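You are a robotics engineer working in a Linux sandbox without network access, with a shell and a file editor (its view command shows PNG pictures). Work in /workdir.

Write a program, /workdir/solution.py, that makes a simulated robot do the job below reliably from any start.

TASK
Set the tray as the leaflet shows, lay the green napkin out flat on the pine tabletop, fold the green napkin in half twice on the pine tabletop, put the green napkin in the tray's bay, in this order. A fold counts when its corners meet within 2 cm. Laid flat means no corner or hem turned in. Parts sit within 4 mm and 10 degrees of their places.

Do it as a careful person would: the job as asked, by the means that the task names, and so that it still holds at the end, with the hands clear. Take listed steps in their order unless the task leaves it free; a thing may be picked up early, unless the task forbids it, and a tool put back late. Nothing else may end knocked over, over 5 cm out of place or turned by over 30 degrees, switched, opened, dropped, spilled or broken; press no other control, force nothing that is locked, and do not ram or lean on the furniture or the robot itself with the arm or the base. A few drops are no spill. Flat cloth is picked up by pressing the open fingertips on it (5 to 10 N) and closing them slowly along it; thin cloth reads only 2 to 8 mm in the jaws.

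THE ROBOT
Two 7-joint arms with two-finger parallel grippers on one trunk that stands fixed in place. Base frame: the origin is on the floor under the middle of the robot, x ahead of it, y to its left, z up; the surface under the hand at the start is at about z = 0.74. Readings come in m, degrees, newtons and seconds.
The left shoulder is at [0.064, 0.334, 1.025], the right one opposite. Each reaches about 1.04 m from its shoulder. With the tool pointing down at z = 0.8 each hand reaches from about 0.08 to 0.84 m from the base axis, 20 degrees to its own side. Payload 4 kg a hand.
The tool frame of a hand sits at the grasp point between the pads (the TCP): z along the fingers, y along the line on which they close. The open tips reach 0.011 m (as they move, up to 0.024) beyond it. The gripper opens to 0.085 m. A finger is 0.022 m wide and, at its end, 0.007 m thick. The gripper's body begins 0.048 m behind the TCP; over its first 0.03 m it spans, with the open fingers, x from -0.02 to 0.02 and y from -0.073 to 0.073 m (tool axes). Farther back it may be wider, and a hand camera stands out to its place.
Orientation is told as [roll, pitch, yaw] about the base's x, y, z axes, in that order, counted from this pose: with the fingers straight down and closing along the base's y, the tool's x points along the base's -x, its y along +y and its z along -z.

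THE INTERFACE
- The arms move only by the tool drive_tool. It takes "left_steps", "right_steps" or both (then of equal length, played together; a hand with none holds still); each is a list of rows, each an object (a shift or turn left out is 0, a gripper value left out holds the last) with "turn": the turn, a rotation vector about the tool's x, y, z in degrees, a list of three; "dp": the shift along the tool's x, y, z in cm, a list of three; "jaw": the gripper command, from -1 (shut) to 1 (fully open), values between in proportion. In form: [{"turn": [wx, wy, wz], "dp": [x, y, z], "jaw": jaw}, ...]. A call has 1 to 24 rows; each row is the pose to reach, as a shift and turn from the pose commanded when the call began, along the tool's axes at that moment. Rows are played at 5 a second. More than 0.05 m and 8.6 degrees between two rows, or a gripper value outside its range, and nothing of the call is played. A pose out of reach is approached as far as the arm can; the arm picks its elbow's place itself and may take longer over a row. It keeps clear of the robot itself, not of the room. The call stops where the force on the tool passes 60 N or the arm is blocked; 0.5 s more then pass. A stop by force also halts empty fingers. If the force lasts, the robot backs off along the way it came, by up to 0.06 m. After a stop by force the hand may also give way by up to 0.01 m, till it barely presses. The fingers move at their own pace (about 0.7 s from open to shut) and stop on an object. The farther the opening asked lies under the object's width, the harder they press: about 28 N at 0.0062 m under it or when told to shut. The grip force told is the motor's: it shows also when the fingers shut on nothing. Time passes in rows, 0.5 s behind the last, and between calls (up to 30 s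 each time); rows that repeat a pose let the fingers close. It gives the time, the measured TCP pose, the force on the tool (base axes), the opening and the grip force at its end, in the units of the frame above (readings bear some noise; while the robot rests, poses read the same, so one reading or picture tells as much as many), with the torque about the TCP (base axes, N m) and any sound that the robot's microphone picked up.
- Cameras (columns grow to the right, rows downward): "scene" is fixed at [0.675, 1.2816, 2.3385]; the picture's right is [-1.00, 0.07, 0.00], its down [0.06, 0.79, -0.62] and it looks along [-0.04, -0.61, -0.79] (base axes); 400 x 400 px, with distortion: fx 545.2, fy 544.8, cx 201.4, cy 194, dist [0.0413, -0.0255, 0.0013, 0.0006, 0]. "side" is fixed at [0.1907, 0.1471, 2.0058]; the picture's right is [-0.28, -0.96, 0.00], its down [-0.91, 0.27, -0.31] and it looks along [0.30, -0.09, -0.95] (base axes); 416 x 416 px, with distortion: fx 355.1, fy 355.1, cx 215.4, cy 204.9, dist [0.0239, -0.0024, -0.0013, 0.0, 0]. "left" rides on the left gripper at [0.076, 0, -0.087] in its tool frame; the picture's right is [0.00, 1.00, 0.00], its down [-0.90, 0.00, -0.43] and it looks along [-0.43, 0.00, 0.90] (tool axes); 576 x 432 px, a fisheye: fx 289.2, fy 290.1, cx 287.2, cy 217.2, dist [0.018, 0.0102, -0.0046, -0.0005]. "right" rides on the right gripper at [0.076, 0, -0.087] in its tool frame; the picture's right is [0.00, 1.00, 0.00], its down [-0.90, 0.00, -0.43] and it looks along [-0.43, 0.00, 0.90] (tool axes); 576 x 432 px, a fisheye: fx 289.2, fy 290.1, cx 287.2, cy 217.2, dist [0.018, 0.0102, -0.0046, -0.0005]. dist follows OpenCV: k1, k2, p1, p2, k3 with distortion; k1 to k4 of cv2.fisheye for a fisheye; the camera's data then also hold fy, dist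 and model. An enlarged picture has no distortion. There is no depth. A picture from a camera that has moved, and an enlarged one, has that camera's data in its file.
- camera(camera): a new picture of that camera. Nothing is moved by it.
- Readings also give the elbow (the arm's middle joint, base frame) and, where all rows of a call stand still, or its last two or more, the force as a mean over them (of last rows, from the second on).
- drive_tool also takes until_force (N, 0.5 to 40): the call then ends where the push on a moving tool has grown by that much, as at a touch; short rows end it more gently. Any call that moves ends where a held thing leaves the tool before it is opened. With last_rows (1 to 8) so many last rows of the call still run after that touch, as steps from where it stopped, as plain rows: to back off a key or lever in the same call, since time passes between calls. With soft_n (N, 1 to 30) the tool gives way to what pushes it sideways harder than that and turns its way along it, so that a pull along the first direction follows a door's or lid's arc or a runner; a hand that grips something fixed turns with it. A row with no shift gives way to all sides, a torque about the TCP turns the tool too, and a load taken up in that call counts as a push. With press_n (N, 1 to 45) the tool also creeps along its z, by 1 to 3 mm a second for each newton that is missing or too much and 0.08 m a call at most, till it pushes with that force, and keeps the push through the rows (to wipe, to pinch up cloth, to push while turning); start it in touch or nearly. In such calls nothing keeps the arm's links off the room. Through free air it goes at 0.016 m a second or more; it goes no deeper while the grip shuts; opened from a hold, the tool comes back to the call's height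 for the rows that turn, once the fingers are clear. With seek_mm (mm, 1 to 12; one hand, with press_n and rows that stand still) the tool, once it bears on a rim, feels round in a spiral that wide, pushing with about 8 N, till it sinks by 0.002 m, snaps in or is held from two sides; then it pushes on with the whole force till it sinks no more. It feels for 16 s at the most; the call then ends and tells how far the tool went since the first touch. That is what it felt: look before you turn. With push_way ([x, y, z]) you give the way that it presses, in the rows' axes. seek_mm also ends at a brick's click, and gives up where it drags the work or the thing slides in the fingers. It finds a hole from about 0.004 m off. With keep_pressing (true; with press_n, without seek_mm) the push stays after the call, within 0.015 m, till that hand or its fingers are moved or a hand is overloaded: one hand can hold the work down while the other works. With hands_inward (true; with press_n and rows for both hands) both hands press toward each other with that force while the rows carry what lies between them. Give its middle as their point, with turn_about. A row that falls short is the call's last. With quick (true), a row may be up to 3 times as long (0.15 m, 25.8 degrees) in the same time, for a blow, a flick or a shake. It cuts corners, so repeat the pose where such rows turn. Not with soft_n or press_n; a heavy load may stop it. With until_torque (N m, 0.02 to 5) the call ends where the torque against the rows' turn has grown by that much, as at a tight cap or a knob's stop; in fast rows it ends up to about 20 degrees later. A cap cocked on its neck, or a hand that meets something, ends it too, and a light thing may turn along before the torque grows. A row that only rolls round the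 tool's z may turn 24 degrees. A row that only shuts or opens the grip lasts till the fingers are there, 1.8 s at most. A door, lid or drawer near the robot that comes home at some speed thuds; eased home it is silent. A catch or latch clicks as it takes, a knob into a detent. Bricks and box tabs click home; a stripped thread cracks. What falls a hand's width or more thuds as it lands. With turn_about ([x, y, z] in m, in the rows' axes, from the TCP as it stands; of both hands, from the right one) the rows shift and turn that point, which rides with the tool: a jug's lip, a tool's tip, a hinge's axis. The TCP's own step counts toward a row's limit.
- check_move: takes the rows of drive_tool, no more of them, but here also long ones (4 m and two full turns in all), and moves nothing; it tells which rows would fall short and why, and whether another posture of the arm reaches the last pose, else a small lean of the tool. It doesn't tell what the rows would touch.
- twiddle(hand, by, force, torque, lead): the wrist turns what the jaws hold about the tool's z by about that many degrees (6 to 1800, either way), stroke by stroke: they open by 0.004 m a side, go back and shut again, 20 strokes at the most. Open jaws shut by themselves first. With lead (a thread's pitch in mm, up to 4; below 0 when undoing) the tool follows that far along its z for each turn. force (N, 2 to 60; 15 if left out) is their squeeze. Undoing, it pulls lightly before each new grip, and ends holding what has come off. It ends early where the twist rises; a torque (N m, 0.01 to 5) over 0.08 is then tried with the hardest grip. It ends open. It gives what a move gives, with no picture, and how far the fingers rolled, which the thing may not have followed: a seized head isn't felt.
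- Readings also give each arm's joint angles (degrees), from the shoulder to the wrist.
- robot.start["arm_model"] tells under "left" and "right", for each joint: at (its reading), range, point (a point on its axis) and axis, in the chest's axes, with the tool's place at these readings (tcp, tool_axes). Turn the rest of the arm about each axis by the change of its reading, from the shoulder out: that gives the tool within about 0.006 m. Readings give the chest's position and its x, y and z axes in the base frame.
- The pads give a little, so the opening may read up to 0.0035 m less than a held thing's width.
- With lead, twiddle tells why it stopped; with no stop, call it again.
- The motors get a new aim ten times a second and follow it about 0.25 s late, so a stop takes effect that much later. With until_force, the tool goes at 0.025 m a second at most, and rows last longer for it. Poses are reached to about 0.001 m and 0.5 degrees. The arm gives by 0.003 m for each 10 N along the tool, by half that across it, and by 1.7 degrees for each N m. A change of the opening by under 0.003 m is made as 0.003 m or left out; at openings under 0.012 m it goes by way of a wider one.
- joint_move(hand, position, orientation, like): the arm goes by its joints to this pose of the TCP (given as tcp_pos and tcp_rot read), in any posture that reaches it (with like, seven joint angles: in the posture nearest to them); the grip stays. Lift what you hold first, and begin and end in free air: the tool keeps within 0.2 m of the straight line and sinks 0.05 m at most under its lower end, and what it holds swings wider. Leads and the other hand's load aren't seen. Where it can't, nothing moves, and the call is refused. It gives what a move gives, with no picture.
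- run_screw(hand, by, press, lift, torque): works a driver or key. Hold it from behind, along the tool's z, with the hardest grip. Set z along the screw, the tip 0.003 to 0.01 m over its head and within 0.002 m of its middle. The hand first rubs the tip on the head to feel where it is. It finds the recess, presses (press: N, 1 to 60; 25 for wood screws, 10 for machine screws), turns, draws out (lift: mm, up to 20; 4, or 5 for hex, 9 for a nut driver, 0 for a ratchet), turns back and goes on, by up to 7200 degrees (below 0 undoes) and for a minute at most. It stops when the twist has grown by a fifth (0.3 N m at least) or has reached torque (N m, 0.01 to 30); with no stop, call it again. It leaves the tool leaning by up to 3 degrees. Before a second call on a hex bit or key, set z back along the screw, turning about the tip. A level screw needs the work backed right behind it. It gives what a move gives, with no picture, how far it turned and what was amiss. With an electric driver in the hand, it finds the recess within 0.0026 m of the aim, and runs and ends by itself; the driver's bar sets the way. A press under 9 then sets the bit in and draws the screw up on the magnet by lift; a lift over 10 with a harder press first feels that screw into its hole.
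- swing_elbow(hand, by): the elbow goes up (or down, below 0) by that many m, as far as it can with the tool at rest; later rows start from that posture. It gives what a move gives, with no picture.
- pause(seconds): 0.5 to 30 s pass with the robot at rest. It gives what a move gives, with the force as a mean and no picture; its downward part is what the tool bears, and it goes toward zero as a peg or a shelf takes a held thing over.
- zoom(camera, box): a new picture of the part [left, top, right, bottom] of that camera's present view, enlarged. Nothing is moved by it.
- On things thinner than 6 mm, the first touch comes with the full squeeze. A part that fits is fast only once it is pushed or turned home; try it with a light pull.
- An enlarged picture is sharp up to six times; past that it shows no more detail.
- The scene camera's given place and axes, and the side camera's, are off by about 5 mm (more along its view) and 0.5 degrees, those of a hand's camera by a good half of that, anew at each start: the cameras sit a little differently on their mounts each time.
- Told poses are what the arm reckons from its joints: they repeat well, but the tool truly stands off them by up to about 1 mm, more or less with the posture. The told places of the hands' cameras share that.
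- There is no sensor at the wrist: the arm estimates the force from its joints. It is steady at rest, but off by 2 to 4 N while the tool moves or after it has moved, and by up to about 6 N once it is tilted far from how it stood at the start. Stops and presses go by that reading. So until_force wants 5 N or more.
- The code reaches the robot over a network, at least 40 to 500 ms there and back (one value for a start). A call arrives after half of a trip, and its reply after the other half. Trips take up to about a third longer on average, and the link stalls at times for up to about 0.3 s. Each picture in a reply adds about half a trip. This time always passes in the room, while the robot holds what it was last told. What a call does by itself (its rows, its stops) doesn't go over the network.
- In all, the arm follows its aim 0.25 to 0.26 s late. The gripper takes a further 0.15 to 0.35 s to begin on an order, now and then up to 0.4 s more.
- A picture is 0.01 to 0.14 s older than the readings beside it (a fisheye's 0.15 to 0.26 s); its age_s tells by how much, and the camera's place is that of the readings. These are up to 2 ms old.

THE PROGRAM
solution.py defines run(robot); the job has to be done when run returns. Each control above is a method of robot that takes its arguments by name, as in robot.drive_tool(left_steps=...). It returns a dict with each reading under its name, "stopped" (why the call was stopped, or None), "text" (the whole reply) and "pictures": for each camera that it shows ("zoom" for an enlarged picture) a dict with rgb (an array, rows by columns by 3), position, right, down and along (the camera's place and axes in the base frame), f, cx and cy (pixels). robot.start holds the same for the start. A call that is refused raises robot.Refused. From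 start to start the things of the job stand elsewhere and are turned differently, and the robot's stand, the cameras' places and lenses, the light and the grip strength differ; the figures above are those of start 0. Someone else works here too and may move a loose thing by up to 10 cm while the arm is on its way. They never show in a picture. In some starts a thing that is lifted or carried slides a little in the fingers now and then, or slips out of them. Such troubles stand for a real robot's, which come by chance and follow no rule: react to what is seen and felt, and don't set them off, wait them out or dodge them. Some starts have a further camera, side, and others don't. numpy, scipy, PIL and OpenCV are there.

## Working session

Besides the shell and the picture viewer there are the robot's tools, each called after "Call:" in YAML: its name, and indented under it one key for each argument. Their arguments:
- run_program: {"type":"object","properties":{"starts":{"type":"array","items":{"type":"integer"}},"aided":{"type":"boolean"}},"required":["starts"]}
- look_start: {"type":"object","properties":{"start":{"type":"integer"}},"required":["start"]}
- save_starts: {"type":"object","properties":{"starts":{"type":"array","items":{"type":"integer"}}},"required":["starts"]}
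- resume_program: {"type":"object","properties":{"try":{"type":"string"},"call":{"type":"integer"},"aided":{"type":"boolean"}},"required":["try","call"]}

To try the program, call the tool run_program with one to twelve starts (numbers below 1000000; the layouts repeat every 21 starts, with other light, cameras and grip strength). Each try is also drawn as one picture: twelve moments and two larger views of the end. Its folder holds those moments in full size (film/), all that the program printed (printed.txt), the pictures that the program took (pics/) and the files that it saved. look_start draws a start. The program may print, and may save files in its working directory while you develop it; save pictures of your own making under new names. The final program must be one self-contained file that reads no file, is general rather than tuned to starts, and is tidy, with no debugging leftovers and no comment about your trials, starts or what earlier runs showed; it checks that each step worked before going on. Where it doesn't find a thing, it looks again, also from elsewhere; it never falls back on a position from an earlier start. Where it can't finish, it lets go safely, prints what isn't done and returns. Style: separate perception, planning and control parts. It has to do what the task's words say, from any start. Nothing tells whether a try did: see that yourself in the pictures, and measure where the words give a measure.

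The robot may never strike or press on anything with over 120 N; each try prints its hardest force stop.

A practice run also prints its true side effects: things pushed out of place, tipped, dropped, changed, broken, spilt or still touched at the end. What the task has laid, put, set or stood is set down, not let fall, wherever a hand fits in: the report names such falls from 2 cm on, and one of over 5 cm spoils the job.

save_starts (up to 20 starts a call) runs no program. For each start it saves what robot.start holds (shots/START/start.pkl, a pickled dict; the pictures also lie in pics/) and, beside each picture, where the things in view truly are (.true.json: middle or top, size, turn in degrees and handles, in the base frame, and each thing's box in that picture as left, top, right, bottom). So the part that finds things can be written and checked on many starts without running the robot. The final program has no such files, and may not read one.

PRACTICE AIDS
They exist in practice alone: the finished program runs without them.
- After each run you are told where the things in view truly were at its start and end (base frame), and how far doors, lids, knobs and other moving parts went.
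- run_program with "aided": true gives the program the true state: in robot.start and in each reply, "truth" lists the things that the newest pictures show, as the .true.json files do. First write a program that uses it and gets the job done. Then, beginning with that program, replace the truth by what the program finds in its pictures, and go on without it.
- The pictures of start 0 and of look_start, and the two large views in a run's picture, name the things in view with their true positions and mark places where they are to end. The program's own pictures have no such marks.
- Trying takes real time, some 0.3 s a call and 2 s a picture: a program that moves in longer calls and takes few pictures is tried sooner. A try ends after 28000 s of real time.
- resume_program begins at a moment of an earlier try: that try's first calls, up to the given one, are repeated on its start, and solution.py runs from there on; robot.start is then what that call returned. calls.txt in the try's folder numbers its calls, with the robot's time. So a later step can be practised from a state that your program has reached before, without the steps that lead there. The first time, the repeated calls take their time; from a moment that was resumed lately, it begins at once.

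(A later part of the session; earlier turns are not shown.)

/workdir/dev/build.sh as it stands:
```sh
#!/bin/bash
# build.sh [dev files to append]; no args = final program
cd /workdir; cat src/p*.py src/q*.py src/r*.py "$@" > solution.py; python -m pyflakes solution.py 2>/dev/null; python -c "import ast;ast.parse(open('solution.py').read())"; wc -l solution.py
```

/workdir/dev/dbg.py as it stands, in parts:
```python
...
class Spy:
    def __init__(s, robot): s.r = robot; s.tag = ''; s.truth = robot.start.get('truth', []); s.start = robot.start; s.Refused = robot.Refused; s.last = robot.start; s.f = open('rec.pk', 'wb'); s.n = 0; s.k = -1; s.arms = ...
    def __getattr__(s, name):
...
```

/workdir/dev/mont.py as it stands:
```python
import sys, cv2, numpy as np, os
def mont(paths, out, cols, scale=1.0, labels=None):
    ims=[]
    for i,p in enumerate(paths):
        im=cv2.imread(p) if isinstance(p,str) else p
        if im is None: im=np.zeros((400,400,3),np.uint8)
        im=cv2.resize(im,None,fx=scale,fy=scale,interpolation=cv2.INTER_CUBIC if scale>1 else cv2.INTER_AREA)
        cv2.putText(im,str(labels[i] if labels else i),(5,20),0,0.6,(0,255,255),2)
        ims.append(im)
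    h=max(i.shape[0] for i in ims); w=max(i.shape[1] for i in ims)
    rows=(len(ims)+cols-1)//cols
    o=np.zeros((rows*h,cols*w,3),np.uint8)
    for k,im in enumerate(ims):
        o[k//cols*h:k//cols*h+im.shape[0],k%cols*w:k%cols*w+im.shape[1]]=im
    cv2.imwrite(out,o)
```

```bash
cd /workdir; cat src/p1_camera.py src/p2_tray.py src/p3_parts.py
```

```text
# ======================================================================================================
# Perception
# ======================================================================================================
# Things are told from the table by their tint, the logarithms of red over green and of green over blue,
# which neither the wood's grain nor shadows change much. Tints are counted from the table's own.

@dataclass
class Camera:
    """What has been learnt of a hand camera: its seat's error (shift, turn) and the table's tint in it."""
    mount: np.ndarray
    table_tint: np.ndarray = None


class Picture:
    """One picture of a hand camera, placed by the hand's own reading."""

    def __init__(self, data, camera, tcp, gap):
        self.camera = camera
        self.height, self.width = data['rgb'].shape[:2]
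        self.focal = np.array([data['f'], data.get('fy', data['f'])])
        self.centre = np.array([data['cx'], data['cy']])
        self.lens = np.array(data['dist']) if data.get('model') == 'fisheye' else None
        self.told_axes = Rot.from_matrix(np.c_[data['right'], data['down'], data['along']])
        self.told_position = tcp + self.told_axes.apply(CAMERA_SEAT @ CAMERA_AXES)
        self.clear = self._clear_of_hand(gap)
        logs = np.log(cv2.GaussianBlur(np.asarray(data['rgb'], np.float32), (0, 0), 0.8) + 6)
        red = logs[..., 0]
        self.glare = np.clip((red - max(red.max() - 0.12, np.median(red) + 0.12)) / 0.08, 0, 1)
        self.shade = logs.mean(-1)
        self.tint = logs[..., :2] - logs[..., 1:]
        if camera.table_tint is None:
            camera.table_tint = self._table_tint()
        self.tint -= camera.table_tint

    @property
    def position(self):
        return self.told_position + self.told_axes.apply(self.camera.mount[:3])

    @property
    def axes(self):
        return (self.told_axes * Rot.from_rotvec(self.camera.mount[3:])).as_matrix()

    def project(self, points):
        local = (np.asarray(points, float) - self.position) @ self.axes
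        flat, depth = local[..., :2], local[..., 2:]
        if self.lens is None:
            return np.clip(flat / np.maximum(depth, 1e-4), -9, 9) * self.focal + self.centre
        radius = norm(flat)[..., None] + 1e-12
        angle = np.minimum(np.arctan2(radius, depth), 1.5)
        return flat / radius * angle * np.polyval(np.r_[self.lens[3::-1], 1], angle ** 2) * self.focal + self.centre

    def sample(self, image, points, border=cv2.BORDER_REPLICATE):
        """Values of an image of this picture's size at points in space."""
        pixels = self.project(points).astype(np.float32)
        grid = pixels.reshape(-1, pixels.shape[-2], 2)
        values = cv2.remap(image, grid[..., 0], grid[..., 1], cv2.INTER_LINEAR, borderMode=border)
        return values.reshape(pixels.shape[:-1] + image.shape[2:])

    def sees(self, points):
        return self.sample(self.clear, points, cv2.BORDER_CONSTANT) > 0.99

    def tinged(self, tint):
        """How far each pixel lies from the table's tint (0) toward another (1)."""
        return self.tint @ np.float32(tint / np.dot(tint, tint))

    def likeness(self, tint):
        """From 0 to 1, how much each pixel looks like a tint."""
        return np.clip(self.tinged(tint) - abs(self.tinged([-tint[1], tint[0]])), 0, 1)

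    def _clear_of_hand(self, gap):
        clear = np.ones((self.height, self.width), np.float32)
        if self.lens is not None:
            rows, columns = np.indices(clear.shape)
            clear[np.hypot(columns - self.centre[0], rows - self.centre[1]) > 1.07 * self.focal[0]] = 0
        for piece in hand_pieces(gap):
            pixels = self.project(self.told_position + self.told_axes.apply((piece - CAMERA_SEAT) @ CAMERA_AXES))
            cv2.fillConvexPoly(clear, cv2.convexHull(pixels.astype(np.int32)), 0)
        return clear

    def _table_tint(self):
        below = Frame(*self.position[:2], 0).point(grid((-0.25, 0.25), (-0.35, 0.35), 0.004), TABLE_Z)
        tints = self.sample(self.tint, below)[self.sees(below)]
        tint = PINE_TINT
        for spread in (0.09, 0.06, 0.04, 0.03):
            tint = np.median(np.vstack([tints[norm(tints - tint) < spread], tint]), axis=0)
        return tint


@dataclass(frozen=True, eq=False)
class Contour:
    """Points on an edge, with the way across it in which an image falls by about 1."""
    picture: Picture
    image: np.ndarray
    points: np.ndarray
    across: np.ndarray

    def trace(self, reach):
        """How far across the edge truly lies at each point, how much the image falls there, and whether it is in view."""
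        pixel = np.median(norm(self.points - self.picture.position)) / self.picture.focal[0]
        blur = max(reach / 7, pixel)
        steps = np.linspace(-1, 1, 49) * (reach + 2 * blur)
        along = np.cross(self.across, direction(self.points - self.picture.position))
        lines = self.points[:, None] + self.across[:, None] * steps[:, None]
        profile = sum(self.picture.sample(self.image, lines + side * blur * along[:, None]) for side in (-1.5, 0, 1.5)) / 3
        sigma = blur / (steps[1] - steps[0])
        fall = -3 * sigma * ndimage.gaussian_filter1d(profile, sigma, order=1, mode='nearest')
        peaks = (fall[:, 1:-1] >= fall[:, :-2]) & (fall[:, 1:-1] > fall[:, 2:])
        best = 1 + np.argmax(peaks * fall[:, 1:-1] * np.exp(-(steps[1:-1] / reach) ** 2), axis=1)
        before, peak, after = (fall[np.arange(len(best)), best + k] for k in (-1, 0, 1))
        fine = np.clip((after - before) / np.maximum(2 * (2 * peak - before - after), 1e-9), -1, 1)
        offset = steps[best] + fine * (steps[1] - steps[0])
        seen = self.picture.sees(self.points[:, None] + self.across[:, None] * np.r_[-3, 3][:, None] * pixel).all(1)
        return offset, np.where(abs(offset) < reach, peak, 0), seen


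def contour_round(picture, image, corners, spacing, falls_outward=True):
    """The contour along a convex polygon in space."""
    sides = np.roll(corners, -1, axis=0) - corners
    normals = np.cross(sides, direction(corners + sides / 2 - picture.position))
    ends = np.cumsum(norm(normals))
    stations = np.arange(spacing / 2, ends[-1], spacing)
    side = np.searchsorted(ends, stations)
    points = corners[side] + sides[side] * (1 - (ends[side] - stations) / norm(normals[side]))[:, None]
    across = direction(normals[side])
    outward = np.sum(across * (points - corners.mean(0))) > 0
    return Contour(picture, image, points, across if outward == falls_outward else -across)


def silhouette(picture, image, points, spacing):
    """The contour round a convex body."""
    local = (points - picture.position) @ picture.axes
    hull = cv2.convexHull(np.float32(local[:, :2] / np.maximum(local[:, 2:], 0.01)), returnPoints=False)
    return contour_round(picture, image, points[hull[:, 0]], spacing)


def fit_body(contours_of, origin, axes, freedom, reaches, camera=None, tolerance=0.0008):
    """Shifts and turns a body until its contours lie on the edges in the pictures.

    freedom tells how far it may be off along and about its own axes. With a camera, that camera's seat is
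    corrected too. Returns the body's place and the share of its contours that found an edge.
    """
    freedom = np.r_[freedom[:3], np.radians(freedom[3:]), [0.0015] * 3, [0.002] * 3] * np.repeat([1, camera is not None], 6)
    free = freedom > 0
    drift = np.r_[np.zeros(6), camera.mount if camera else np.zeros(6)]
    support = 0.0
    for reach in reaches:
        rows, traces = [], []
        for contour in contours_of(origin, axes):
            picture, points, across = contour.picture, contour.points, contour.across
            traces.append(contour.trace(reach))
            rows.append(np.c_[across @ axes, np.cross(points - origin, across) @ axes, -across @ picture.axes,
                              np.cross(across, points - picture.position) @ picture.axes])
        offsets, falls, seen = (np.concatenate(column) for column in zip(*traces))
        if seen.sum() < 12:
            return origin, axes, 0.0
        slopes, offsets, falls = np.vstack(rows)[seen][:, free], offsets[seen], falls[seen]
        step = np.zeros(12)
        for scale in np.geomspace(reach, max(reach / 5, 0.0003), 6):
            weights = np.clip(falls * 2, 0, 1) / (1 + ((offsets - slopes @ step[free]) / scale) ** 2) ** 2 / 0.001 ** 2
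            step[free] = np.linalg.solve(slopes.T * weights @ slopes + np.diag(freedom[free] ** -2),
                                         slopes.T * weights @ offsets - drift[free] / freedom[free] ** 2)
        drift += step
        origin, axes = origin + axes @ step[:3], axes @ Rot.from_rotvec(step[3:6]).as_matrix()
        if camera:
            camera.mount = drift[6:].copy()
        support = np.mean((falls > 0.25) & (abs(offsets - slopes @ step[free]) < tolerance))
    return origin, axes, support


def tray_contours(picture, origin, axes):
    height = TRAY_TOP - TABLE_Z
    rims = [ring(radius, height) + [x, y, 0] for x, y, radius in WELLS]
    rims += [box(SLOT_HALF, [height]) + [*SLOT, 0], box(BAY_HALF, [height]) + [*BAY_CENTRE, 0]]
    outline = silhouette(picture, picture.tint[..., 0] / 0.12, origin + box(TRAY_HALF, [0, height]) @ axes.T, 0.004)
    shade = picture.shade / 0.2
    return [outline] + [contour_round(picture, shade, origin + rim @ axes.T, 0.003, False) for rim in rims]


def fit_tray(pictures, tray, reach, camera=None, movable=True):
    """The tray's place near a guess, and how well the pictures bear it out."""
    origin, axes, support = fit_body(
        lambda *place: [contour for picture in pictures for contour in tray_contours(picture, *place)],
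        tray.point((0, 0), TABLE_Z), yaw_axes(tray.yaw), np.array([0.02, 0.02, 0, 0, 0, 5]) * movable,
        np.r_[np.geomspace(reach, 0.002, 5), 0.0015, 0.0015], camera)
    return Frame(*origin[:2], bearing(axes[:, 0])), support


def find_tray(picture):
    """The tray anywhere in a picture, or None."""
    cell, best, most = 0.004, None, 0.4
    inner = np.round(2 * TRAY_HALF / cell).astype(int)
    walnut = np.clip(picture.tinged(WALNUT_TINT), 0, 1)
    for yaw in np.r_[-40:41:4]:
        cells = Frame(*picture.position[:2], yaw).point(grid((-0.5, 0.5), (-0.6, 0.6), cell), TRAY_TOP)
        votes = (2 * picture.sample(walnut, cells) - 1) * picture.sees(cells)
        inside, around = (ndimage.uniform_filter(votes, size, mode='constant') * size.prod() for size in (inner, inner + 8))
        score = (2 * inside - around) / inner.prod()
        if score.max() > most:
            best, most = Frame(*cells[argmax(score)][:2], yaw), score.max()
    return best and fit_tray([picture], best, 0.015)[0]


def find_leaflet(picture, tray):
    """The near right corner of the leaflet's stand behind the tray, or None."""
    cells = tray.point(grid((0.185, 0.42), (-0.30, 0.30), 0.002), TABLE_Z)
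    paper = ndimage.binary_opening((picture.sample(picture.tinged(PAPER_TINT), cells) > 0.4) & picture.sees(cells), np.ones((4, 4)))
    patches, count = ndimage.label(paper)
    sizes = np.bincount(patches.ravel())[1:]
    if not count or sizes.max() < 1500:
        return None
    corner = np.percentile(tray.local(cells[patches == sizes.argmax() + 1]), 0.3, axis=0) - 0.002
    return Frame(*tray.point(corner, 0)[:2], tray.yaw)


def table_edge(picture, origin, outward, half):
    """How far the tabletop reaches from a point on it toward a bearing, judged over a stretch of its edge; or None."""
    cell = 0.001
    cells = Frame(*origin[:2], outward).point(grid((0, 0.55), (-half, half), cell)[:, ::4], TABLE_Z)
    colours = np.dstack([picture.sample(picture.tint, cells), picture.sample(picture.shade, cells) / 3])
    change = norm(ndimage.gaussian_filter(colours, (2, 1, 0), order=(1, 0, 0))) * 5
    pine = ndimage.uniform_filter1d(np.float32(norm(colours[..., :2]) < 0.06), 9, axis=0)
    seen = ndimage.minimum_filter1d(picture.sees(cells), 13, axis=0)
    count = np.maximum(seen.sum(1), seen.shape[1] / 3)
    share = ((change > 0.04) * seen * np.roll(pine, 7, axis=0)).sum(1) / count
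    if share.max() < 0.5:
        return None
    first = np.argmax(share > 0.8 * share.max())
    return (first + np.argmax((np.minimum(change, 0.5) * seen).sum(1)[first:first + 8])) * cell


def shape_of(kind):
    if kind is CARD:
        return box((0.0012, CARD.radius), [0, CARD.height + 0.0005])
    return np.vstack([ring(radius, z) for radius, z in kind.profile])


def part_contours(picture, part, hidden):
    """The edges of a part's tint, leaving out what lies under a height over its foot."""
    image = np.clip(picture.tinged(part.kind.tint), -0.7, 1.3)
    if part.kind in (CUP, SALT, PEPPER):
        image += (1.3 - image) * picture.glare
    outline = silhouette(picture, image, part.points(shape_of(part.kind)), 0.0012)
    shown = (outline.points - part.foot) @ part.axes[:, 2] > hidden - 0.0005
    return [replace(outline, points=outline.points[shown], across=outline.across[shown])]


def fit_part(picture, part, freedom, reach, hidden=0.0):
    """A part's place near a guess; freedom is as for fit_body."""
    origin, axes, support = fit_body(
        lambda *place: part_contours(picture, Part(part.kind, *place), hidden), part.foot, part.axes, np.array(freedom),
        np.r_[np.geomspace(reach, 0.002, 4), 0.0015], tolerance=0.0012)
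    return Part(part.kind, origin, axes, support)


def fit_standing(picture, part, reach):
    """The same for a part on the table, where a candle's side takes the table's tint and the card's foot is in its block."""
    hidden = {CANDLE: 0.045, CARD: 0.010}.get(part.kind, 0.0)
    return fit_part(picture, part, [0.02, 0.02, 0, 0, 0, 15 * (part.kind is CARD)], reach, hidden)


def pumpkin_turn(picture, part):
    """The yaw at which a pumpkin's grooves best match the notches in its outline, and how well they do."""
    bearings = np.arange(360.0)
    rim = part.foot + np.array([unit(bearings) * radius + 0.018 * UP for radius in np.r_[0.017:0.0196:0.0005]])
    body = picture.sample(np.clip(picture.tinged(part.kind.tint), 0, 1), rim).mean(0)
    grooves = np.exp(-(wrap(bearings[:, None] - part.kind.grooves) / 6) ** 2).sum(1)
    notches, grooves = (direction(wave - ndimage.gaussian_filter1d(wave, 14, mode='wrap')) for wave in (1e-6 * bearings - body, grooves))
    match = np.array([notches @ np.roll(grooves, turn) for turn in range(360)])
    return wrap(match.argmax()), match.max()


def has_stem(picture, part):
    top = part.foot + part.kind.height * UP
    middle = picture.sample(picture.shade, Frame(*top[:2], 0).point(grid((-0.006, 0.0061), (-0.006, 0.0061), 0.001), top[2]))
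    return np.percentile(picture.sample(picture.shade, top + ring(0.011, 0)), 30) - ndimage.gaussian_filter(middle, 1.5).min() > 0.25


def shaker_brightness(picture, part):
    """How much brighter a shaker's filling is than the table round it."""
    around = unit(np.r_[0:360:6])
    facing = around[around @ direction(picture.position - part.foot) > -0.05]
    filling = part.foot + np.array([facing * 0.0152 + z * UP for z in (0.040, 0.042, 0.044)])
    return np.median(picture.sample(picture.shade, filling)) - np.median(picture.sample(picture.shade, part.foot + around * 0.04))


def spot_parts(picture, kind, centre, half):
    """Parts of a kind that a picture shows standing within a level square, the surest first."""
    cell, foot_z = 0.002, centre[2] + (0.006 if kind is CARD else 0.0)
    x, y = np.moveaxis(grid((-0.042, 0.043), (-0.042, 0.043), cell), -1, 0)
    if kind is CARD:
        top, turns = CARD.height, np.r_[-90:90:6]
    else:
        (radius, top), turns = max(kind.profile), [0]
    cells = Frame(*centre[:2], 0).point(grid((-half - 0.04, half + 0.04), (-half - 0.04, half + 0.04), cell), foot_z + top)
    view, seen = picture.sample(picture.likeness(kind.tint), cells), picture.sees(cells)

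    def mean(mask):
        return cv2.filter2D(view * seen, -1, np.float32(mask / mask.sum()))

    scores = []
    for turn in turns:
        if kind is CARD:
            across, along = np.moveaxis(Frame(0, 0, turn).local(np.dstack([x, y])), -1, 0)
            line, short = abs(across) < 0.0016, abs(along) < 0.027
            flanks = [mean(short & (abs(across - side) < 0.0016)) for side in (-0.006, 0.006)]
            scores.append(mean(line & short) - mean(line & (abs(along) > 0.033)) - np.minimum(*flanks))
        else:
            scores.append(mean(np.hypot(x, y) < radius) - mean(abs(np.hypot(x, y) - radius - 0.006) < 0.004))
    score, turn = np.max(scores, axis=0) * seen * (abs(cells - centre)[..., :2].max(-1) < half), np.argmax(scores, axis=0)
    found = []
    for peak in zip(*np.nonzero((score == ndimage.maximum_filter(score, 15)) & (score > 0.25))):
        part = fit_standing(picture, Part(kind, cells[peak] - top * UP, yaw_axes(turns[turn[peak]])), 0.008)
        in_view = picture.sees(part.points(shape_of(kind))).mean()
        if kind in (CANDLE, WHITE_PUMPKIN) and has_stem(picture, part) != (kind is WHITE_PUMPKIN):
            continue
        found.append(replace(part, support=part.support * in_view))
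    return sorted(found, key=lambda part: -part.support)


def spot_all(picture, centre, half):
    """All parts that stand within a level square. Kinds that others can be taken for come first."""
    found = []
    for kind in (CUP, ORANGE_PUMPKIN, SALT, CANDLE, WHITE_PUMPKIN, CARD):
        for part in spot_parts(picture, kind, centre, half):
            if part.support > (0.85 if kind is CARD else 0.63) and all(norm(part.foot - other.foot) > 0.025 for other in found):
                found.append(replace(part, kind=PEPPER) if kind is SALT and shaker_brightness(picture, part) < -0.35 else part)
    return found


def fit_held(picture, part):
    """A part's place in the fingers near a guess, whose height is taken as known."""
    fitted = fit_part(picture, part, [0.002, 0.002, 0, 0, 1.5, 4] if part.kind is CARD else [0.002, 0.002, 0, 0, 0, 0], 0.004)
    return replace(fitted, axes=yaw_axes(fitted.yaw))


def fit_seated(picture, place, tray):
    """The part that shows in a seat, and whether it sits there as it should."""
    goal = place.part(tray)
    part = fit_part(picture, goal, [0.005, 0.005, 0, 0, 0, 5 * (goal.kind is CARD)], 0.004, place.rim - place.floor)
    if part.kind.grooves:
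        part = replace(part, axes=yaw_axes(pumpkin_turn(picture, part)[0]))
    return part, part.support > 0.5 and norm(part.foot - goal.foot) < 0.0035 and abs(wrap(part.yaw - goal.yaw)) < 7
```

```bash
cd /workdir; cat runs/030_start210/log.txt; cat src/q1_poses.py src/q2_grasps.py
```

```text
   ~~~~~~~~~^^^^^^^^^^^^^^^^^^^^^^^^^^^^^^^^^^^^^^^^^^^^^^^^^^^^^^^^^^^^^^^^^^^^^^^^^^^^^
                             like=posture(hand, q)[0].tolist())
                             ^^^^^^^^^^^^^^^^^^^^^^^^^^^^^^^^^^
  File "solution.py", line 789, in call
    return getattr(self.robot, control)(**arguments)
           ~~~~~~~~~~~~~~~~~~~~~~~~~~~~^^^^^^^^^^^^^
  File "solution.py", line 1216, in call
    s.ymin = min(getattr(s, 'ymin', 0), r['right_elbow'][1])
             ~~~^^^^^^^^^^^^^^^^^^^^^^^^^^^^^^^^^^^^^^^^^^^^
TypeError: '<' not supported between instances of 'float' and 'function'

end t 7.2 cpu 1 elbow y <function Spy.__getattr__.<locals>.call at 0x7f1a28803c40>


# ======================================================================================================
# Planning
# ======================================================================================================
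# A pose is [x, y, z, heading, lean x, lean y]: the TCP, the direction of the camera's side of the hand, and
# how far the wrist leans from upright toward +x and +y.

def pose(point, heading=0.0, lean=(0.0, 0.0)):
    return np.r_[point, heading, lean[:2]].astype(float)


REST = {'left': pose([0.46, 0.38, 1.05]), 'right': pose([0.46, -0.30, 1.05])}


def shifted(q, offset):
    return q + np.r_[offset, 0, 0, 0]


def tool_axes(q):
    lean = Rot.from_rotvec([-q[5], q[4], 0], degrees=True)
    return (lean * Rot.from_euler('z', q[3], degrees=True)).as_matrix() * [1, -1, -1]


def pose_of(point, axes, near_heading):
    back = -axes[:, 2]
    lean = unit(bearing(back)) * np.degrees(np.arctan2(norm(back[:2]), back[2]))
    heading = bearing(Rot.from_rotvec([lean[1], -lean[0], 0], degrees=True).apply(axes[:, 0]))
    return pose(point, near_heading + wrap(heading - near_heading), lean)


def tips_at(point, heading, lean=(0.0, 0.0), gap=0.0, inset=0.0):
    """The pose that has the point between the fingers, inset behind their tips."""
    q = pose(point, heading, lean)
    return shifted(q, -tool_axes(q)[:, 2] * (tip_length(gap) - inset))


def posture(hand, q):
    """Joint angles for a pose with the elbow straight up, and the wrist's distance from the shoulder."""
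    axes = tool_axes(q)
    wrist = q[:3] - HAND_LENGTH * axes[:, 2] - SHOULDER[hand]
    span = norm(wrist)
    d = np.clip(span, 0.15, UPPER_ARM + FOREARM - 1e-4)
    azimuth = bearing(wrist)
    rise = np.arccos((UPPER_ARM ** 2 + d ** 2 - FOREARM ** 2) / (2 * UPPER_ARM * d))
    shoulder = np.degrees(np.arctan2(norm(wrist[:2]), wrist[2]) - rise)
    elbow = np.degrees(np.arccos((d ** 2 - UPPER_ARM ** 2 - FOREARM ** 2) / (2 * UPPER_ARM * FOREARM)))
    forearm = Rot.from_euler('ZY', [azimuth, shoulder + elbow], degrees=True).as_matrix()
    relative = forearm.T @ axes
    swivel, bend = bearing(relative[:, 2]), np.degrees(np.arccos(np.clip(relative[2, 2], -1, 1)))
    if abs(swivel) > 90:
        swivel, bend = wrap(swivel + 180), -bend
    roll = bearing((Rot.from_euler('ZY', [swivel, bend], degrees=True).as_matrix().T @ relative)[:, 0])
    plain_roll = azimuth - q[3]
    roll = plain_roll + wrap(roll + 180 - plain_roll)
    side = 1 if hand == 'left' else -1
    return np.array([-side * azimuth, shoulder, 0, elbow, side * swivel, bend, side * roll]), span


def arm_strain(hand, q):
    """0 for a comfortable pose; 1 and more for one that the arm should not be sent to."""
    joints, span = posture(hand, q)
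    return max(0, (span - 0.66) / 0.058, (0.33 - span) / 0.06, (abs(joints[5]) - 95) / 17, (28 - joints[5]) / 16,
               (abs(joints[6]) - 110) / 45)


def elbow_of(hand, q):
    """Where the elbow is when it stands straight up."""
    joints = posture(hand, q)[0]
    return SHOULDER[hand] + UPPER_ARM * Rot.from_euler('ZY', [joints[0] * (-1 if hand == 'left' else 1), joints[1]], degrees=True).apply(UP)


def smooth_paths(starts, goals, step, hold):
    """Rows that take the hands together through their way points, starting and ending gently."""
    ways = {hand: np.vstack([starts[hand], goal]) for hand, goal in goals.items()}
    legs = [np.diff(way, axis=0) for way in ways.values()]
    lengths = np.max([np.maximum(norm(leg[:, :3]) / step, norm(leg[:, 3:]) / 8) for leg in legs], axis=0)
    knots = np.r_[0, np.cumsum(lengths + 1e-6)]
    count = int(np.ceil(knots[-1]))
    speed = np.r_[0.5, np.ones(count), 0.5] if count > 2 else np.ones(count)
    stations = np.r_[np.cumsum(speed) / speed.sum(), np.ones(hold)] * knots[-1]
    return {hand: np.array([np.interp(stations, knots, column) for column in way.T]).T for hand, way in ways.items()}


def in_open_view(local):
    """Whether points, given in a hand camera's axes, show in its picture clear of the open fingers."""
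    flat = local[..., :2]
    u, v = np.moveaxis(flat / (norm(flat)[..., None] + 1e-9) * np.arctan2(norm(flat), local[..., 2])[..., None], -1, 0)
    return (np.hypot(u, v) < 0.95) & (v > -0.70) & ((v < 0.10) | ((abs(u) < 0.27) & (v < 0.52)))


def view_pose(hand, points, height, heading, clearance=None):
    """A reachable pose whose camera, that high over the points, sees them from as nearly above as it can."""
    points = np.atleast_2d(points)
    middle = points.mean(0)
    home = bearing(SHOULDER[hand] - middle)
    best, least = None, np.inf
    for back in (0, 0.03, 0.06, 0.10, 0.15, 0.20, 0.26):
        eye = middle + back * unit(home) + height * UP
        for pitch in (0, -12, -24):
            for lean in (0, 10, 20, 30, 40, -15):
                q = pose(eye, heading, pitch * unit(heading) + lean * unit(home))
                axes = tool_axes(q)
                q[:3] -= axes @ CAMERA_SEAT
                local = (points - eye) @ axes @ CAMERA_AXES
                off_centre = norm(local.mean(0)[:2] / local.mean(0)[2] - [0, -0.2])
                cost = 20 * (1 - in_open_view(local).mean()) + 6 * back / height + 2 * off_centre + norm(q[4:]) / 100
                if cost >= least:
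                    continue
                strain = arm_strain(hand, q)
                if strain < 1 and cost + strain / 2 < least and (clearance is None or clearance(q) > 0.02):
                    best, least = q, cost + strain / 2
    return best


def hand_points(gap):
    """Points on the outside of the hand, its camera and the wrist, in the hand's own axes."""
    wrist = [ring(radius, -back, 12) for back, radius in ((0.10, 0.05), (0.14, 0.055), (0.19, 0.065), (0.25, 0.05), (0.31, 0.06))]
    return np.vstack(hand_pieces(gap) + wrist + [CAMERA_SEAT + box((0.023, 0.022), [-0.03, 0.015])])


@dataclass(frozen=True)
class Solid:
    """An upright box with rounded corners. Without sides it is a cylinder, with a taper a wedge."""
    frame: Frame
    half: tuple
    radius: float
    top: float
    taper: float = 0.0

    def distance(self, points):
        outside = abs(self.frame.local(points)) - self.half
        outside[..., 0] = (outside[..., 0] + self.taper * (points[..., 2] - TABLE_Z)) / np.hypot(1, self.taper)
        flat = norm(np.maximum(outside, 0)) + np.minimum(outside.max(-1), 0) - self.radius
        above = points[..., 2] - self.top
        return np.hypot(np.maximum(flat, 0), np.maximum(above, 0)) + np.minimum(np.maximum(flat, above), 0)


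def solid_of(part):
    top = part.points(shape_of(part.kind))[:, 2].max()
    if part.kind is CARD:
        return Solid(Frame(*part.foot[:2], part.yaw), (0.001, CARD.radius), 0, top)
    return Solid(Frame(*part.foot[:2], 0), (0, 0), part.kind.radius, top)


def leaflet_solid(corner):
    middle = Frame(*corner.point(LEAFLET_HALF, 0)[:2], corner.yaw)
    return Solid(middle, LEAFLET_HALF, 0, TABLE_Z + LEAFLET_HEIGHT, LEAFLET_HALF[0] / LEAFLET_HEIGHT)


def wall_beyond(right_edge):
    return Solid(Frame(0, right_edge - WALL_GAP - 1, 0), (2, 1), 0, 2)


def clearance(hand, q, outline, solids):
    """How far a hand and its elbow keep from the solids. The arm swings its elbow to the right as the hand turns left."""
    elbow = elbow_of(hand, q)
    elbow[1] -= ELBOW_ROOM + 0.0008 * max(0, q[3] - bearing(elbow - SHOULDER[hand]))
    points = np.vstack([q[:3] + outline @ tool_axes(q).T, elbow])
    return min(points[:, 2].min() - TABLE_Z + 0.008, *(solid.distance(points).min() for solid in solids))


def route(hand, start, goal, outline, solids):
    """Way points for a hand that keep it clear of the solids, by as small a detour as will do."""
    def cost(way):
        poses = np.vstack([np.linspace(a, b, 7)[1:] for a, b in zip([start] + way, way)])
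        crowding = sum(max(0, 0.02 - clearance(hand, q, outline, solids)) for q in poses) / len(way)
        strain = max(arm_strain(hand, q) for q in poses)
        return 20 * crowding + norm(np.diff([start] + way, axis=0)[:, :3]).sum() + 10 * max(0, strain - 1)

    detours = [np.array([-back, 0, rise]) for back in (0, 0.05, 0.10, 0.16) for rise in (0, 0.05, 0.10)][1:]
    if cost([goal]) < norm((goal - start)[:3]) + 0.02:
        return [goal]
    return min([[goal]] + [[shifted((start + goal) / 2, detour), goal] for detour in detours]
               + [[shifted(start, detour), shifted(goal, detour), goal] for detour in detours], key=cost)


@dataclass(frozen=True)
class Grasp:
    """How the hand takes a part: the width between its pads, its heading at the pick, its pitch, and its turn on the way."""
    width: float
    heading: float
    pitch: float
    turn: float = 0.0

    @property
    def open_gap(self):
        return max(self.width + 0.011, 0.02)

    @property
    def loose_gap(self):
        return max(self.width + 0.006, 0.013)

    def pose(self, part):
        return tips_at(part.foot + part.kind.grip * UP, self.heading, self.pitch * unit(self.heading), self.width, inset=0.011)


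def stance_cost(part, grasp, outline, solids):
    """How awkward it is to hold a part thus; infinite where the arm or the neighbours forbid it."""
    q = grasp.pose(part)
    strain = max(arm_strain('right', shifted(q, rise * UP)) for rise in (0, CARRY_RISE))
    if strain >= 1:
        return np.inf
    room = clearance('right', q, outline, solids)
    return np.inf if room < 0.002 else strain ** 2 + 4 * max(0, 1 - room / 0.012) ** 2


def plan_grasp(part, goal, solids):
    """The least awkward grasp that serves both to pick a part up and to set it down at its goal, or None.
    A card may be taken by its edges or by its faces."""
    ways = [(2 * part.kind.radius, np.r_[-150:181:10])]
    if part.kind is CARD:
        ways = [(2 * CARD.radius, part.yaw + np.r_[-180, 0, 180]), (0.002, part.yaw + np.r_[-90, 90])]
    turn = wrap(goal.yaw - part.yaw)
    turns = [turn, turn - 360 * np.sign(turn)] if part.kind is CARD or part.kind.grooves else [None]
    best, least = None, np.inf
    for pitch, (width, headings) in product((0, -10, -20, 10, -28, 20, -35, -42, 30, 38, -50, -57), ways):
        cost = (pitch / 25) ** 2 * (2 if pitch > 0 else 1)
        if cost >= least:
            continue
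        grasps = [Grasp(width, heading, pitch) for heading in headings]
        pick_outline, place_outline = hand_points(grasps[0].open_gap), hand_points(grasps[0].loose_gap)
        picks = np.array([stance_cost(part, grasp, pick_outline, solids) for grasp in grasps])
        for turn in turns:
            ends = headings + (turn or 0)
            places = np.array([stance_cost(goal, Grasp(width, heading, pitch), place_outline, solids) for heading in ends])
            total = cost + picks[:, None] + places + (abs(ends - headings[:, None]) + abs(ends - goal.yaw)) / 200
            if turn is not None:
                total = np.where(np.eye(len(headings)), total, np.inf)
            i, j = argmax(-total)
            if total[i, j] < least:
                best, least = replace(grasps[i], turn=ends[j] - headings[i]), total[i, j]
    return best


def in_hand(part, q):
    """A part's place in the axes of a hand that holds it."""
    axes = tool_axes(q)
    return replace(part, foot=(part.foot - q[:3]) @ axes, axes=axes.T @ part.axes)


def in_room(held, q):
    axes = tool_axes(q)
    return replace(held, foot=q[:3] + axes @ held.foot, axes=axes @ held.axes)


def pose_for(held, goal, near_heading):
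    """The pose that brings a held part to a goal."""
    axes = goal.axes @ held.axes.T
    return pose_of(goal.foot - axes @ held.foot, axes, near_heading)
```

```bash
cd /workdir; sed -i "s/s.ymin = min(getattr(s, 'ymin', 0), r\['right_elbow'\]\[1\])/s.ymin = min(s.ymin, r['right_elbow'][1])/; s/s.k = -1; s.arms = None/s.k = -1; s.arms = None; s.ymin = 0/" dev/dbg.py; dev/build.sh dev/dbg.py; cat dev/c3.py dev/m.py; cat dev/lib.py
```

```text
1267 solution.py
def facepose(h, p, beta=60, tau=52, gap=0):
    s = 1 if h == 'left' else -1; lam = 180-s*beta; a = np.r_[lam-s*90-(360 if s < 0 else 0)*(lam-s*90 > 180), unit(lam)[:2]*tau]
    return np.r_[np.array(p)-ori(a)[:, 2]*tipz(gap), a]
def overpose(h, p, k, beta, tau, te, far):
    """k = 0: as grasped, 1: turned over"""
    s = 1 if h == 'left' else -1
    a = facepose(h, p, beta, tau)[3:]*(1-k)+np.array([s*90, far, s*te])*k
    return np.r_[np.array(p)-ori(a)[:, 2]*tipz(0), a]
def joints(c): return [np.round(c.last[h+'_joint angles']).astype(int).tolist() for h in SH]
def shut(c, hands):
    for k in range(4):
        c.play({h: [c.q[h]]*(3 if k == 0 else 1) for h in hands}, 0)
        if not c.last['stopped'] and all(c.last[h+'_grasp_force'] > 18 for h in hands): break
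def facegrab(c, pts, beta, tau, g=0.04):
    f = lambda back, up, t=tau: {h: facepose(h, pts[h]+[-back, 0, up], beta, t, gap=0.02) for h in pts}
    c.moves([f(-0.10, 0.12, tau*0.8), f(0.02, 0.05), f(0.032, 0)], gap=g, hold=1)
    c.moves(f(0, 0), step=0.012, hold=1)
    shut(c, pts); log('grab', gaps(c))
def facerelease(c, hands, g=0.018):
    c.play({h: [c.q[h]]*4 for h in hands}, g)
    u = {h: -ori(c.q[h][3:])[:, 2] for h in hands}
    c.moves({h: c.q[h]+np.r_[u[h]*0.036, 0, 0, 0] for h in hands}, step=0.012)
    c.moves({h: c.q[h]+[-0.03*(c.q[h][0] > 0.5), 0, 0.08, 0, 0, 0] for h in hands}, hold=1)
def slide(c, p, ways, head=90, g=0.075):
    G = {'left': tip(np.r_[p[:2], TZ+0.002], head, gap=g)}
    c.moves(lifted(G, 0.10), gap=g)
    drag(c, G, [{'left': tip(np.r_[w[:2], TZ], head+a, gap=g)} for w, a in ways], g)

REC = []
def rec(c, cam, tag, Pt=None, half=0.05):
    r = c.r.camera(camera=cam) if Pt is None else c.zoom(cam, Pt, half)
    pic = r['pictures'][cam if Pt is None else 'zoom']; n = thing(r, 'green napkin')
    REC.append((tag, cam, pic, n and np.array(n['own_corners']), {k: v for k, v in c.last.items() if k not in ('pictures', 'truth')}))
    pickle.dump(REC, open('rec.pkl', 'wb'))
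    return np.array(n['own_corners']) if n else corners(c.r)
def view(c, x, y, z, tag, other=None):
    g = {'left': P([x, y, z], 0)}
    if other is not None: g['right'] = other
    c.moves(g, gap=0.085, hold=1); return rec(c, 'left', tag)
def reset(c, h, q):
    d = q[:3]-0.31*ori(q[3:])[:, 2]-SH[h]; az = ang(d); sg = 1 if h == 'right' else -1
    R = ori(q[3:])@np.diag([-1., 1., -1.])
    c.last = c.r.joint_move(hand=h, position=list(q[:3]), orientation=list(Rot.from_matrix(R).as_euler('xyz', degrees=True)), like=[az*sg, 35, 0, 75, 0, 70, (q[3]-az)*sg])
    c.q[h][3] = q[3]; c.sync(h); log('reset', h, round(az), q[3], joints(c))
def fold(c, xe, second, C, held, low, te, far, zrel, beta, spr, tau=50, inb=0.02, g=0.04):
    robot = c.r; O = np.array([xe, 0.33, TZ]); log('edge', mm(C-O))
    if second:
        k0 = C[held].mean(0); pts = {'left': np.array([xe-0.012, k0[1]-inb, 0.740]), 'right': np.array([xe-0.012, k0[1]-0.145, 0.743])}
    else: pts = {'left': np.array([xe-0.012, C[0][1]-inb, 0.740]), 'right': np.array([xe-0.012, C[1][1]+inb, 0.740])}
    K = {'left': k0} if second else {'left': C[0], 'right': C[1]}
    off = {h: (pts[h]-K[h])*[-1, 1, 0] for h in K}
    facegrab(c, pts, beta, tau, g)
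    Z = {'left': 0, 'right': 0}; ym = (pts['left'][1]+pts['right'][1])/2; hs = (pts['left'][1]-pts['right'][1])/2+(0.001 if second else spr)
    def f(x, z, k, d=Z): return {h: overpose(h, np.array([x, ym+(hs if h == 'left' else -hs), z])+d[h], k, beta, tau, te, far) for h in pts}
    c.moves([{h: c.q[h]+[0.002, 0, 0.025, 0, 0, 0] for h in SH}, f(xe+0.0, TZ+0.10, 0.4), f(xe+0.01, TZ+0.19, 0.7), f(xe+0.03, TZ+0.18, 0.85), f(xe+0.07, TZ+0.13, 1), f(xe+0.14, TZ+0.075, 1), f(xe+0.17, TZ+0.045, 1)], step=0.02, hold=1)
    for h in SH: C = rec(c, h, 'near%d' % (1+second))
    log('near', mm(C-O), [c.last[h+'_force'][1] for h in SH])
    now = {h: np.array([xe+0.17, ym+(hs if h == 'left' else -hs), 0]) for h in SH}
    if second:
        e = (C[low].mean(0)+off['left']-now['left'])*[1, 1, 0]-[0.014, -0.005, 0]; d = {'left': e, 'right': e}
    else:
        e = {'left': C[3]+off['left']-now['left'], 'right': C[2]+off['right']-now['right']}
        dx = (e['left'][0]+e['right'][0])/2-0.013; D = (e['left'][0]-e['right'][0])/2; tw = (D-(e['left'][1]+e['right'][1])/2-0.004)/2
        d = {'left': np.array([dx+0.9*tw-0.001, -tw-0.002, 0]), 'right': np.array([dx-0.9*tw+0.001, -tw-0.002, 0])}
    c.moves(f(xe+0.17, zrel, 1, d), step=0.01, hold=1)
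    for h in SH: E = rec(c, h, 'down%d' % (1+second))
    facerelease(c, SH)
    for h in SH: D = rec(c, h, 'free%d' % (1+second))
    pred = {h: now[h]+d[h]-off[h] for h in off}
    if second: log('down', mm(E[held]-pred['left']-[0, 0, zrel]), 'free', mm(D-O), 'shift', mm(D[held]-pred['left'])[0][:2], mm(D[held]-pred['left'])[1][:2], 'low', mm((D-C)[low][:, :2]), 'ERR2', spread(D))
    else: log('down', mm(E[0]-pred['left']-[0, 0, zrel]), mm(E[1]-pred['right']-[0, 0, zrel]), 'shift', mm(D[0]-pred['left'])[:2], mm(D[1]-pred['right'])[:2], 'low', mm((D-C)[low][:, :2]), 'ERR1', mm(D[3]-D[0]), mm(D[2]-D[1]))
    return D
def main(robot):
    c = Ctl(robot); v = startno(); var = v//21
    C = np.array(thing(robot.start, 'green napkin')['own_corners']); t = trayc(robot.start); xe = t[0]-0.215; ov = 0.03
    te = 37; beta = 56 if xe < 0.3 else 50; spr = 0.003
    ov, inb, tau, g = [(0.022, 0.02, 50, 0.04), (0.022, 0.036, 50, 0.05), (0.026, 0.036, 57, 0.055), (0.03, 0.038, 50, 0.065)][var % 4]
    log('start', v, 'xe', round(xe, 2), ov, inb, tau, g); c.home(); yc = max(0.35 if xe < 0.35 else 0.3, t[1]+0.39); O = np.array([xe, 0.33, TZ])
    t0 = (5, 20 if xe < 0.4 else 33); pr = lambda x, y, a: pair([x, y], a, 0.12, TZ, t0, 0.06)
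    park = P([xe+0.14, -0.10, 0.95], -60, (0, -15))
    for k in range(3):
        m, a = frame(C)
        C = view(c, m[0], m[1], 1.10, 'flat%d' % k, park)
        if k and abs(a-90) < 3 and abs(m[1]-yc) < 0.015: break
        G = pr(m[0], m[1], a); c.moves(lifted(G, 0.10), gap=0.06)
        drag(c, G, [pr(max(m[0], xe+0.2), m[1]+np.clip(yc-m[1], -0.02, 0.06), a), pr(xe+0.2, yc, 90)])
        C = corners(robot)
    a = ang(C[0]-C[1]); m = (C[0]+C[1])/2+unit(a-90)*0.13; G = pr(m[0], m[1], a); c.moves(lifted(G, 0.10), gap=0.06)
    drag(c, G, [pr(xe+0.13-ov, yc, 90)])
    c.moves({'left': P([xe+0.06, yc+0.17, 0.90], 45), 'right': P([xe+0.06, yc-0.19, 0.90], -45, (0, -15))}, gap=0.085, hold=1)
    for h in SH: C = rec(c, h, 'edge1')
    C = fold(c, xe, False, C, [0, 1], [3, 2], te, 0, 0.753, beta, spr, tau, inb, g); ov = max(ov, 0.025)
    C = view(c, xe+0.15, yc, 1.0, 'fold1', park)
    A, B = (C[0]+C[3])/2, (C[1]+C[2])/2; a = ang(A-B); m = (A+B)/2-unit(a-90)*0.08; y2 = np.interp(xe, [0.28, 0.43], [0.42, 0.35]); ym = max(y2-0.08, t[1]+0.325)
    slide(c, m, [(np.array([xe+0.16, ym]), 0), (np.array([xe+0.20, ym]), 30), (np.array([xe+0.21, ym+0.01]), 60), (np.array([xe+0.21, ym+0.025]), 180-a), (np.array([xe+0.2, y2]), 180-a)], a-180)
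    C = view(c, xe+0.19, y2, 1.08, 'twist1'); log('twisted', mm(C-O))
    A, B = (C[0]+C[3])/2, (C[1]+C[2])/2; a = ang(B-A); m = A+unit(a)*0.11+unit(a-90)*0.08
    slide(c, m, [(m, -a), (np.array([xe-ov+0.11, m[1]]), -a)], 0)
    C = view(c, xe+0.08, y2+0.03, 0.95, 'edge2')
    reset(c, 'right', park)
    C = fold(c, xe, True, C, [0, 3], [1, 2], te, 0, 0.757, beta, spr, tau, inb, g)
    C = view(c, xe+0.13, y2, 0.98, 'fold2', park)
    o = C.mean(0); m = o+[-0.078, -0.078, 0]; tw = 90
    slide(c, m, [(np.array([xe+0.14, y2]), 0), (np.array([xe+0.14, y2]), tw), (np.array([xe-ov+0.078, y2]), tw)], -tw/2)
    C = view(c, xe+0.08, y2, 0.95, 'edge3'); o = C.mean(0); log('edge3', tw, mm(C-O), spread(C))
    if abs(o[0]-xe+ov) > 0.012: return
    reset(c, 'right', park)
    if tw == 90: pts = {'left': np.array([xe-0.012, o[1]-inb, 0.741]), 'right': np.array([xe-0.012, o[1]-inb-0.10, 0.746])}
    else: pts = {'right': np.array([xe-0.012, o[1]+0.02, 0.741]), 'left': np.array([xe-0.012, o[1]+0.13, 0.746])}
    bay = t-[0.061, 0, 0]
    facegrab(c, pts, beta, tau, g+0.01); ym = (pts['left'][1]+pts['right'][1])/2
    def f(x, y, z, k=1, far=0): return {h: overpose(h, np.array([x, y+(0.05 if h == 'left' else -0.05), z]), k, beta, tau, 35, far) for h in pts}
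    x1 = bay[0]-0.043; x0 = bay[0]+0.075
    c.moves([{h: c.q[h]+[0.002, 0, 0.025, 0, 0, 0] for h in SH}, f(xe+0.04, ym, 0.86, 0.5), f(xe+0.15, ym-0.02, 0.95), f(xe+0.17, bay[1]+0.05, 0.95), f(x0, bay[1], 0.95), f(x0, bay[1], 0.915)], step=0.025, hold=3)
    C = corners(robot); log('hang3', spread(C), gaps(c), joints(c))
    c.moves([f(x0+(x1-x0)*k, bay[1], 0.766+(0.905-0.766)*(1-k**1.25), 1, 0) for k in np.linspace(0, 1, 9)], step=0.016, hold=1)
    facerelease(c, SH, 0.022); c.moves({'right': P([xe+0.12, t[1]-0.15, 1.0], -90), 'left': P([xe+0.12, 0.3, 1.0], 90)}); c.moves({'right': P(np.r_[bay[:2], 1.0], 0, (0, 0))}, gap=0.085)
    C = rec(c, 'right', 'bay'); log('END', mm(C-bay), spread(C), thing(robot.camera(camera='scene'), 'green napkin')['top_z'])
import glob,json,pickle,sys,os
sys.path.insert(0,'/workdir/dev')
for _f in sorted(glob.glob('/workdir/src/[pq]*.py')): exec(compile(open(_f).read(),_f,'exec'))
from mont import mont
np.set_printoptions(precision=4, suppress=True, linewidth=200, legacy='1.25')
def loadpic(f):
    d=json.load(open(f[:-4]+'.json')); d['rgb']=cv2.imread(f)[:,:,::-1].copy(); return d
def mm(a,k=0): return np.round(np.array(a)*1000,k).tolist() if k else np.round(np.array(a)*1000).astype(int).tolist()
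def bgr(im): return np.clip(im[...,::-1],0,255).astype(np.uint8).copy()
def show(ims,cols,labels=None): mont(ims,'/workdir/dev/a.png',cols,labels=labels)
def recs(d):
    out=[]
    with open('/workdir/runs/'+d+'/rec.pk','rb') as f:
        while True:
            try: r=pickle.load(f)
            except Exception: break
            r['pic']['rgb']=cv2.imdecode(r['pic']['rgb'],1); out.append(r)
    return out
def rs(im,w): return cv2.resize(im,None,fx=w/im.shape[1],fy=w/im.shape[1],interpolation=cv2.INTER_AREA if w<im.shape[1] else cv2.INTER_CUBIC)
def pic(r,cams):
    p=Picture(r['pic'],cams[r['cam']],np.array(r['st'][r['cam']+'_tcp_pos']),r['st'][r['cam']+'_finger_gap']); p.rgb=r['pic']['rgb']; return p
def newcams(): return {h:Camera(np.zeros(6)) for h in HANDS}
def draw(p,contours=(),reach=0.002,k=1,mask=True):
    im=bgr(p.rgb)
    if mask: im[p.clear==0]=im[p.clear==0]*[1,1,0.6]+[40,0,0]
    im=cv2.resize(im,None,fx=k,fy=k,interpolation=cv2.INTER_CUBIC)
    for c in contours:
        o,f,s=c.trace(reach)
        for u,oo,ff,ss in zip(p.project(c.points),o,f,s):
            if ss: cv2.circle(im,tuple(np.round(((u+.5)*k-.5)*8).astype(int).tolist()),8,(0,255,0) if ff>.25 and abs(oo)<.0008 else (0,0,255),-1,cv2.LINE_AA,3)
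    return im
def ttray(r):
    for o in r['truth']:
        if o['name']=="tray's bay": return Frame(o['top'][0]+.061,o['top'][1],0)
KINDS={k.name:k for k in (CUP,CANDLE,CARD,WHITE_PUMPKIN,ORANGE_PUMPKIN,SALT,PEPPER)}
ABB={k.name.split()[-2][:4]+k.name.split()[-1][:3]:k for k in KINDS.values()}
def calib(R):
    C=newcams(); ps=[pic(r,C) for r in R[:6]]; g,sup=fit_tray(ps,ttray(R[0]),0.008,C['right']); ps=[pic(r,C) for r in R[:6]+[r for r in R if r['tag'].startswith('aim')][:1]]; g,sup=fit_tray(ps,g,0.003,C['right']); return C,g
def truth_part(r,kind,near=None):
    os_=[o for o in r['truth'] if o['name']==kind.name]
    if not os_: return None
    if near is None:
        d=r['pic']; A=np.c_[d['right'],d['down'],d['along']]
        def off(o): l=(np.array(o['centre'])-d['position'])@A; return norm(l[:2]/l[2]*d['f']+[d['cx']-288,d['cy']-288])+1000*l[2]
        o=min(os_,key=off)
    else: o=min(os_,key=lambda o:norm(np.array(o['centre'][:2])-near[:2]))
    return Part(kind,np.r_[o['centre'][:2],o['foot_top_z'][0]],yaw_axes(o['yaw']+90),o['tilt'])
STARTS=(0,2,5,8,11,12,13,16)
def pic2(r):
    m,t=r['mount'][r['cam']]; return pic(r,{r['cam']:Camera(m,t)})
```

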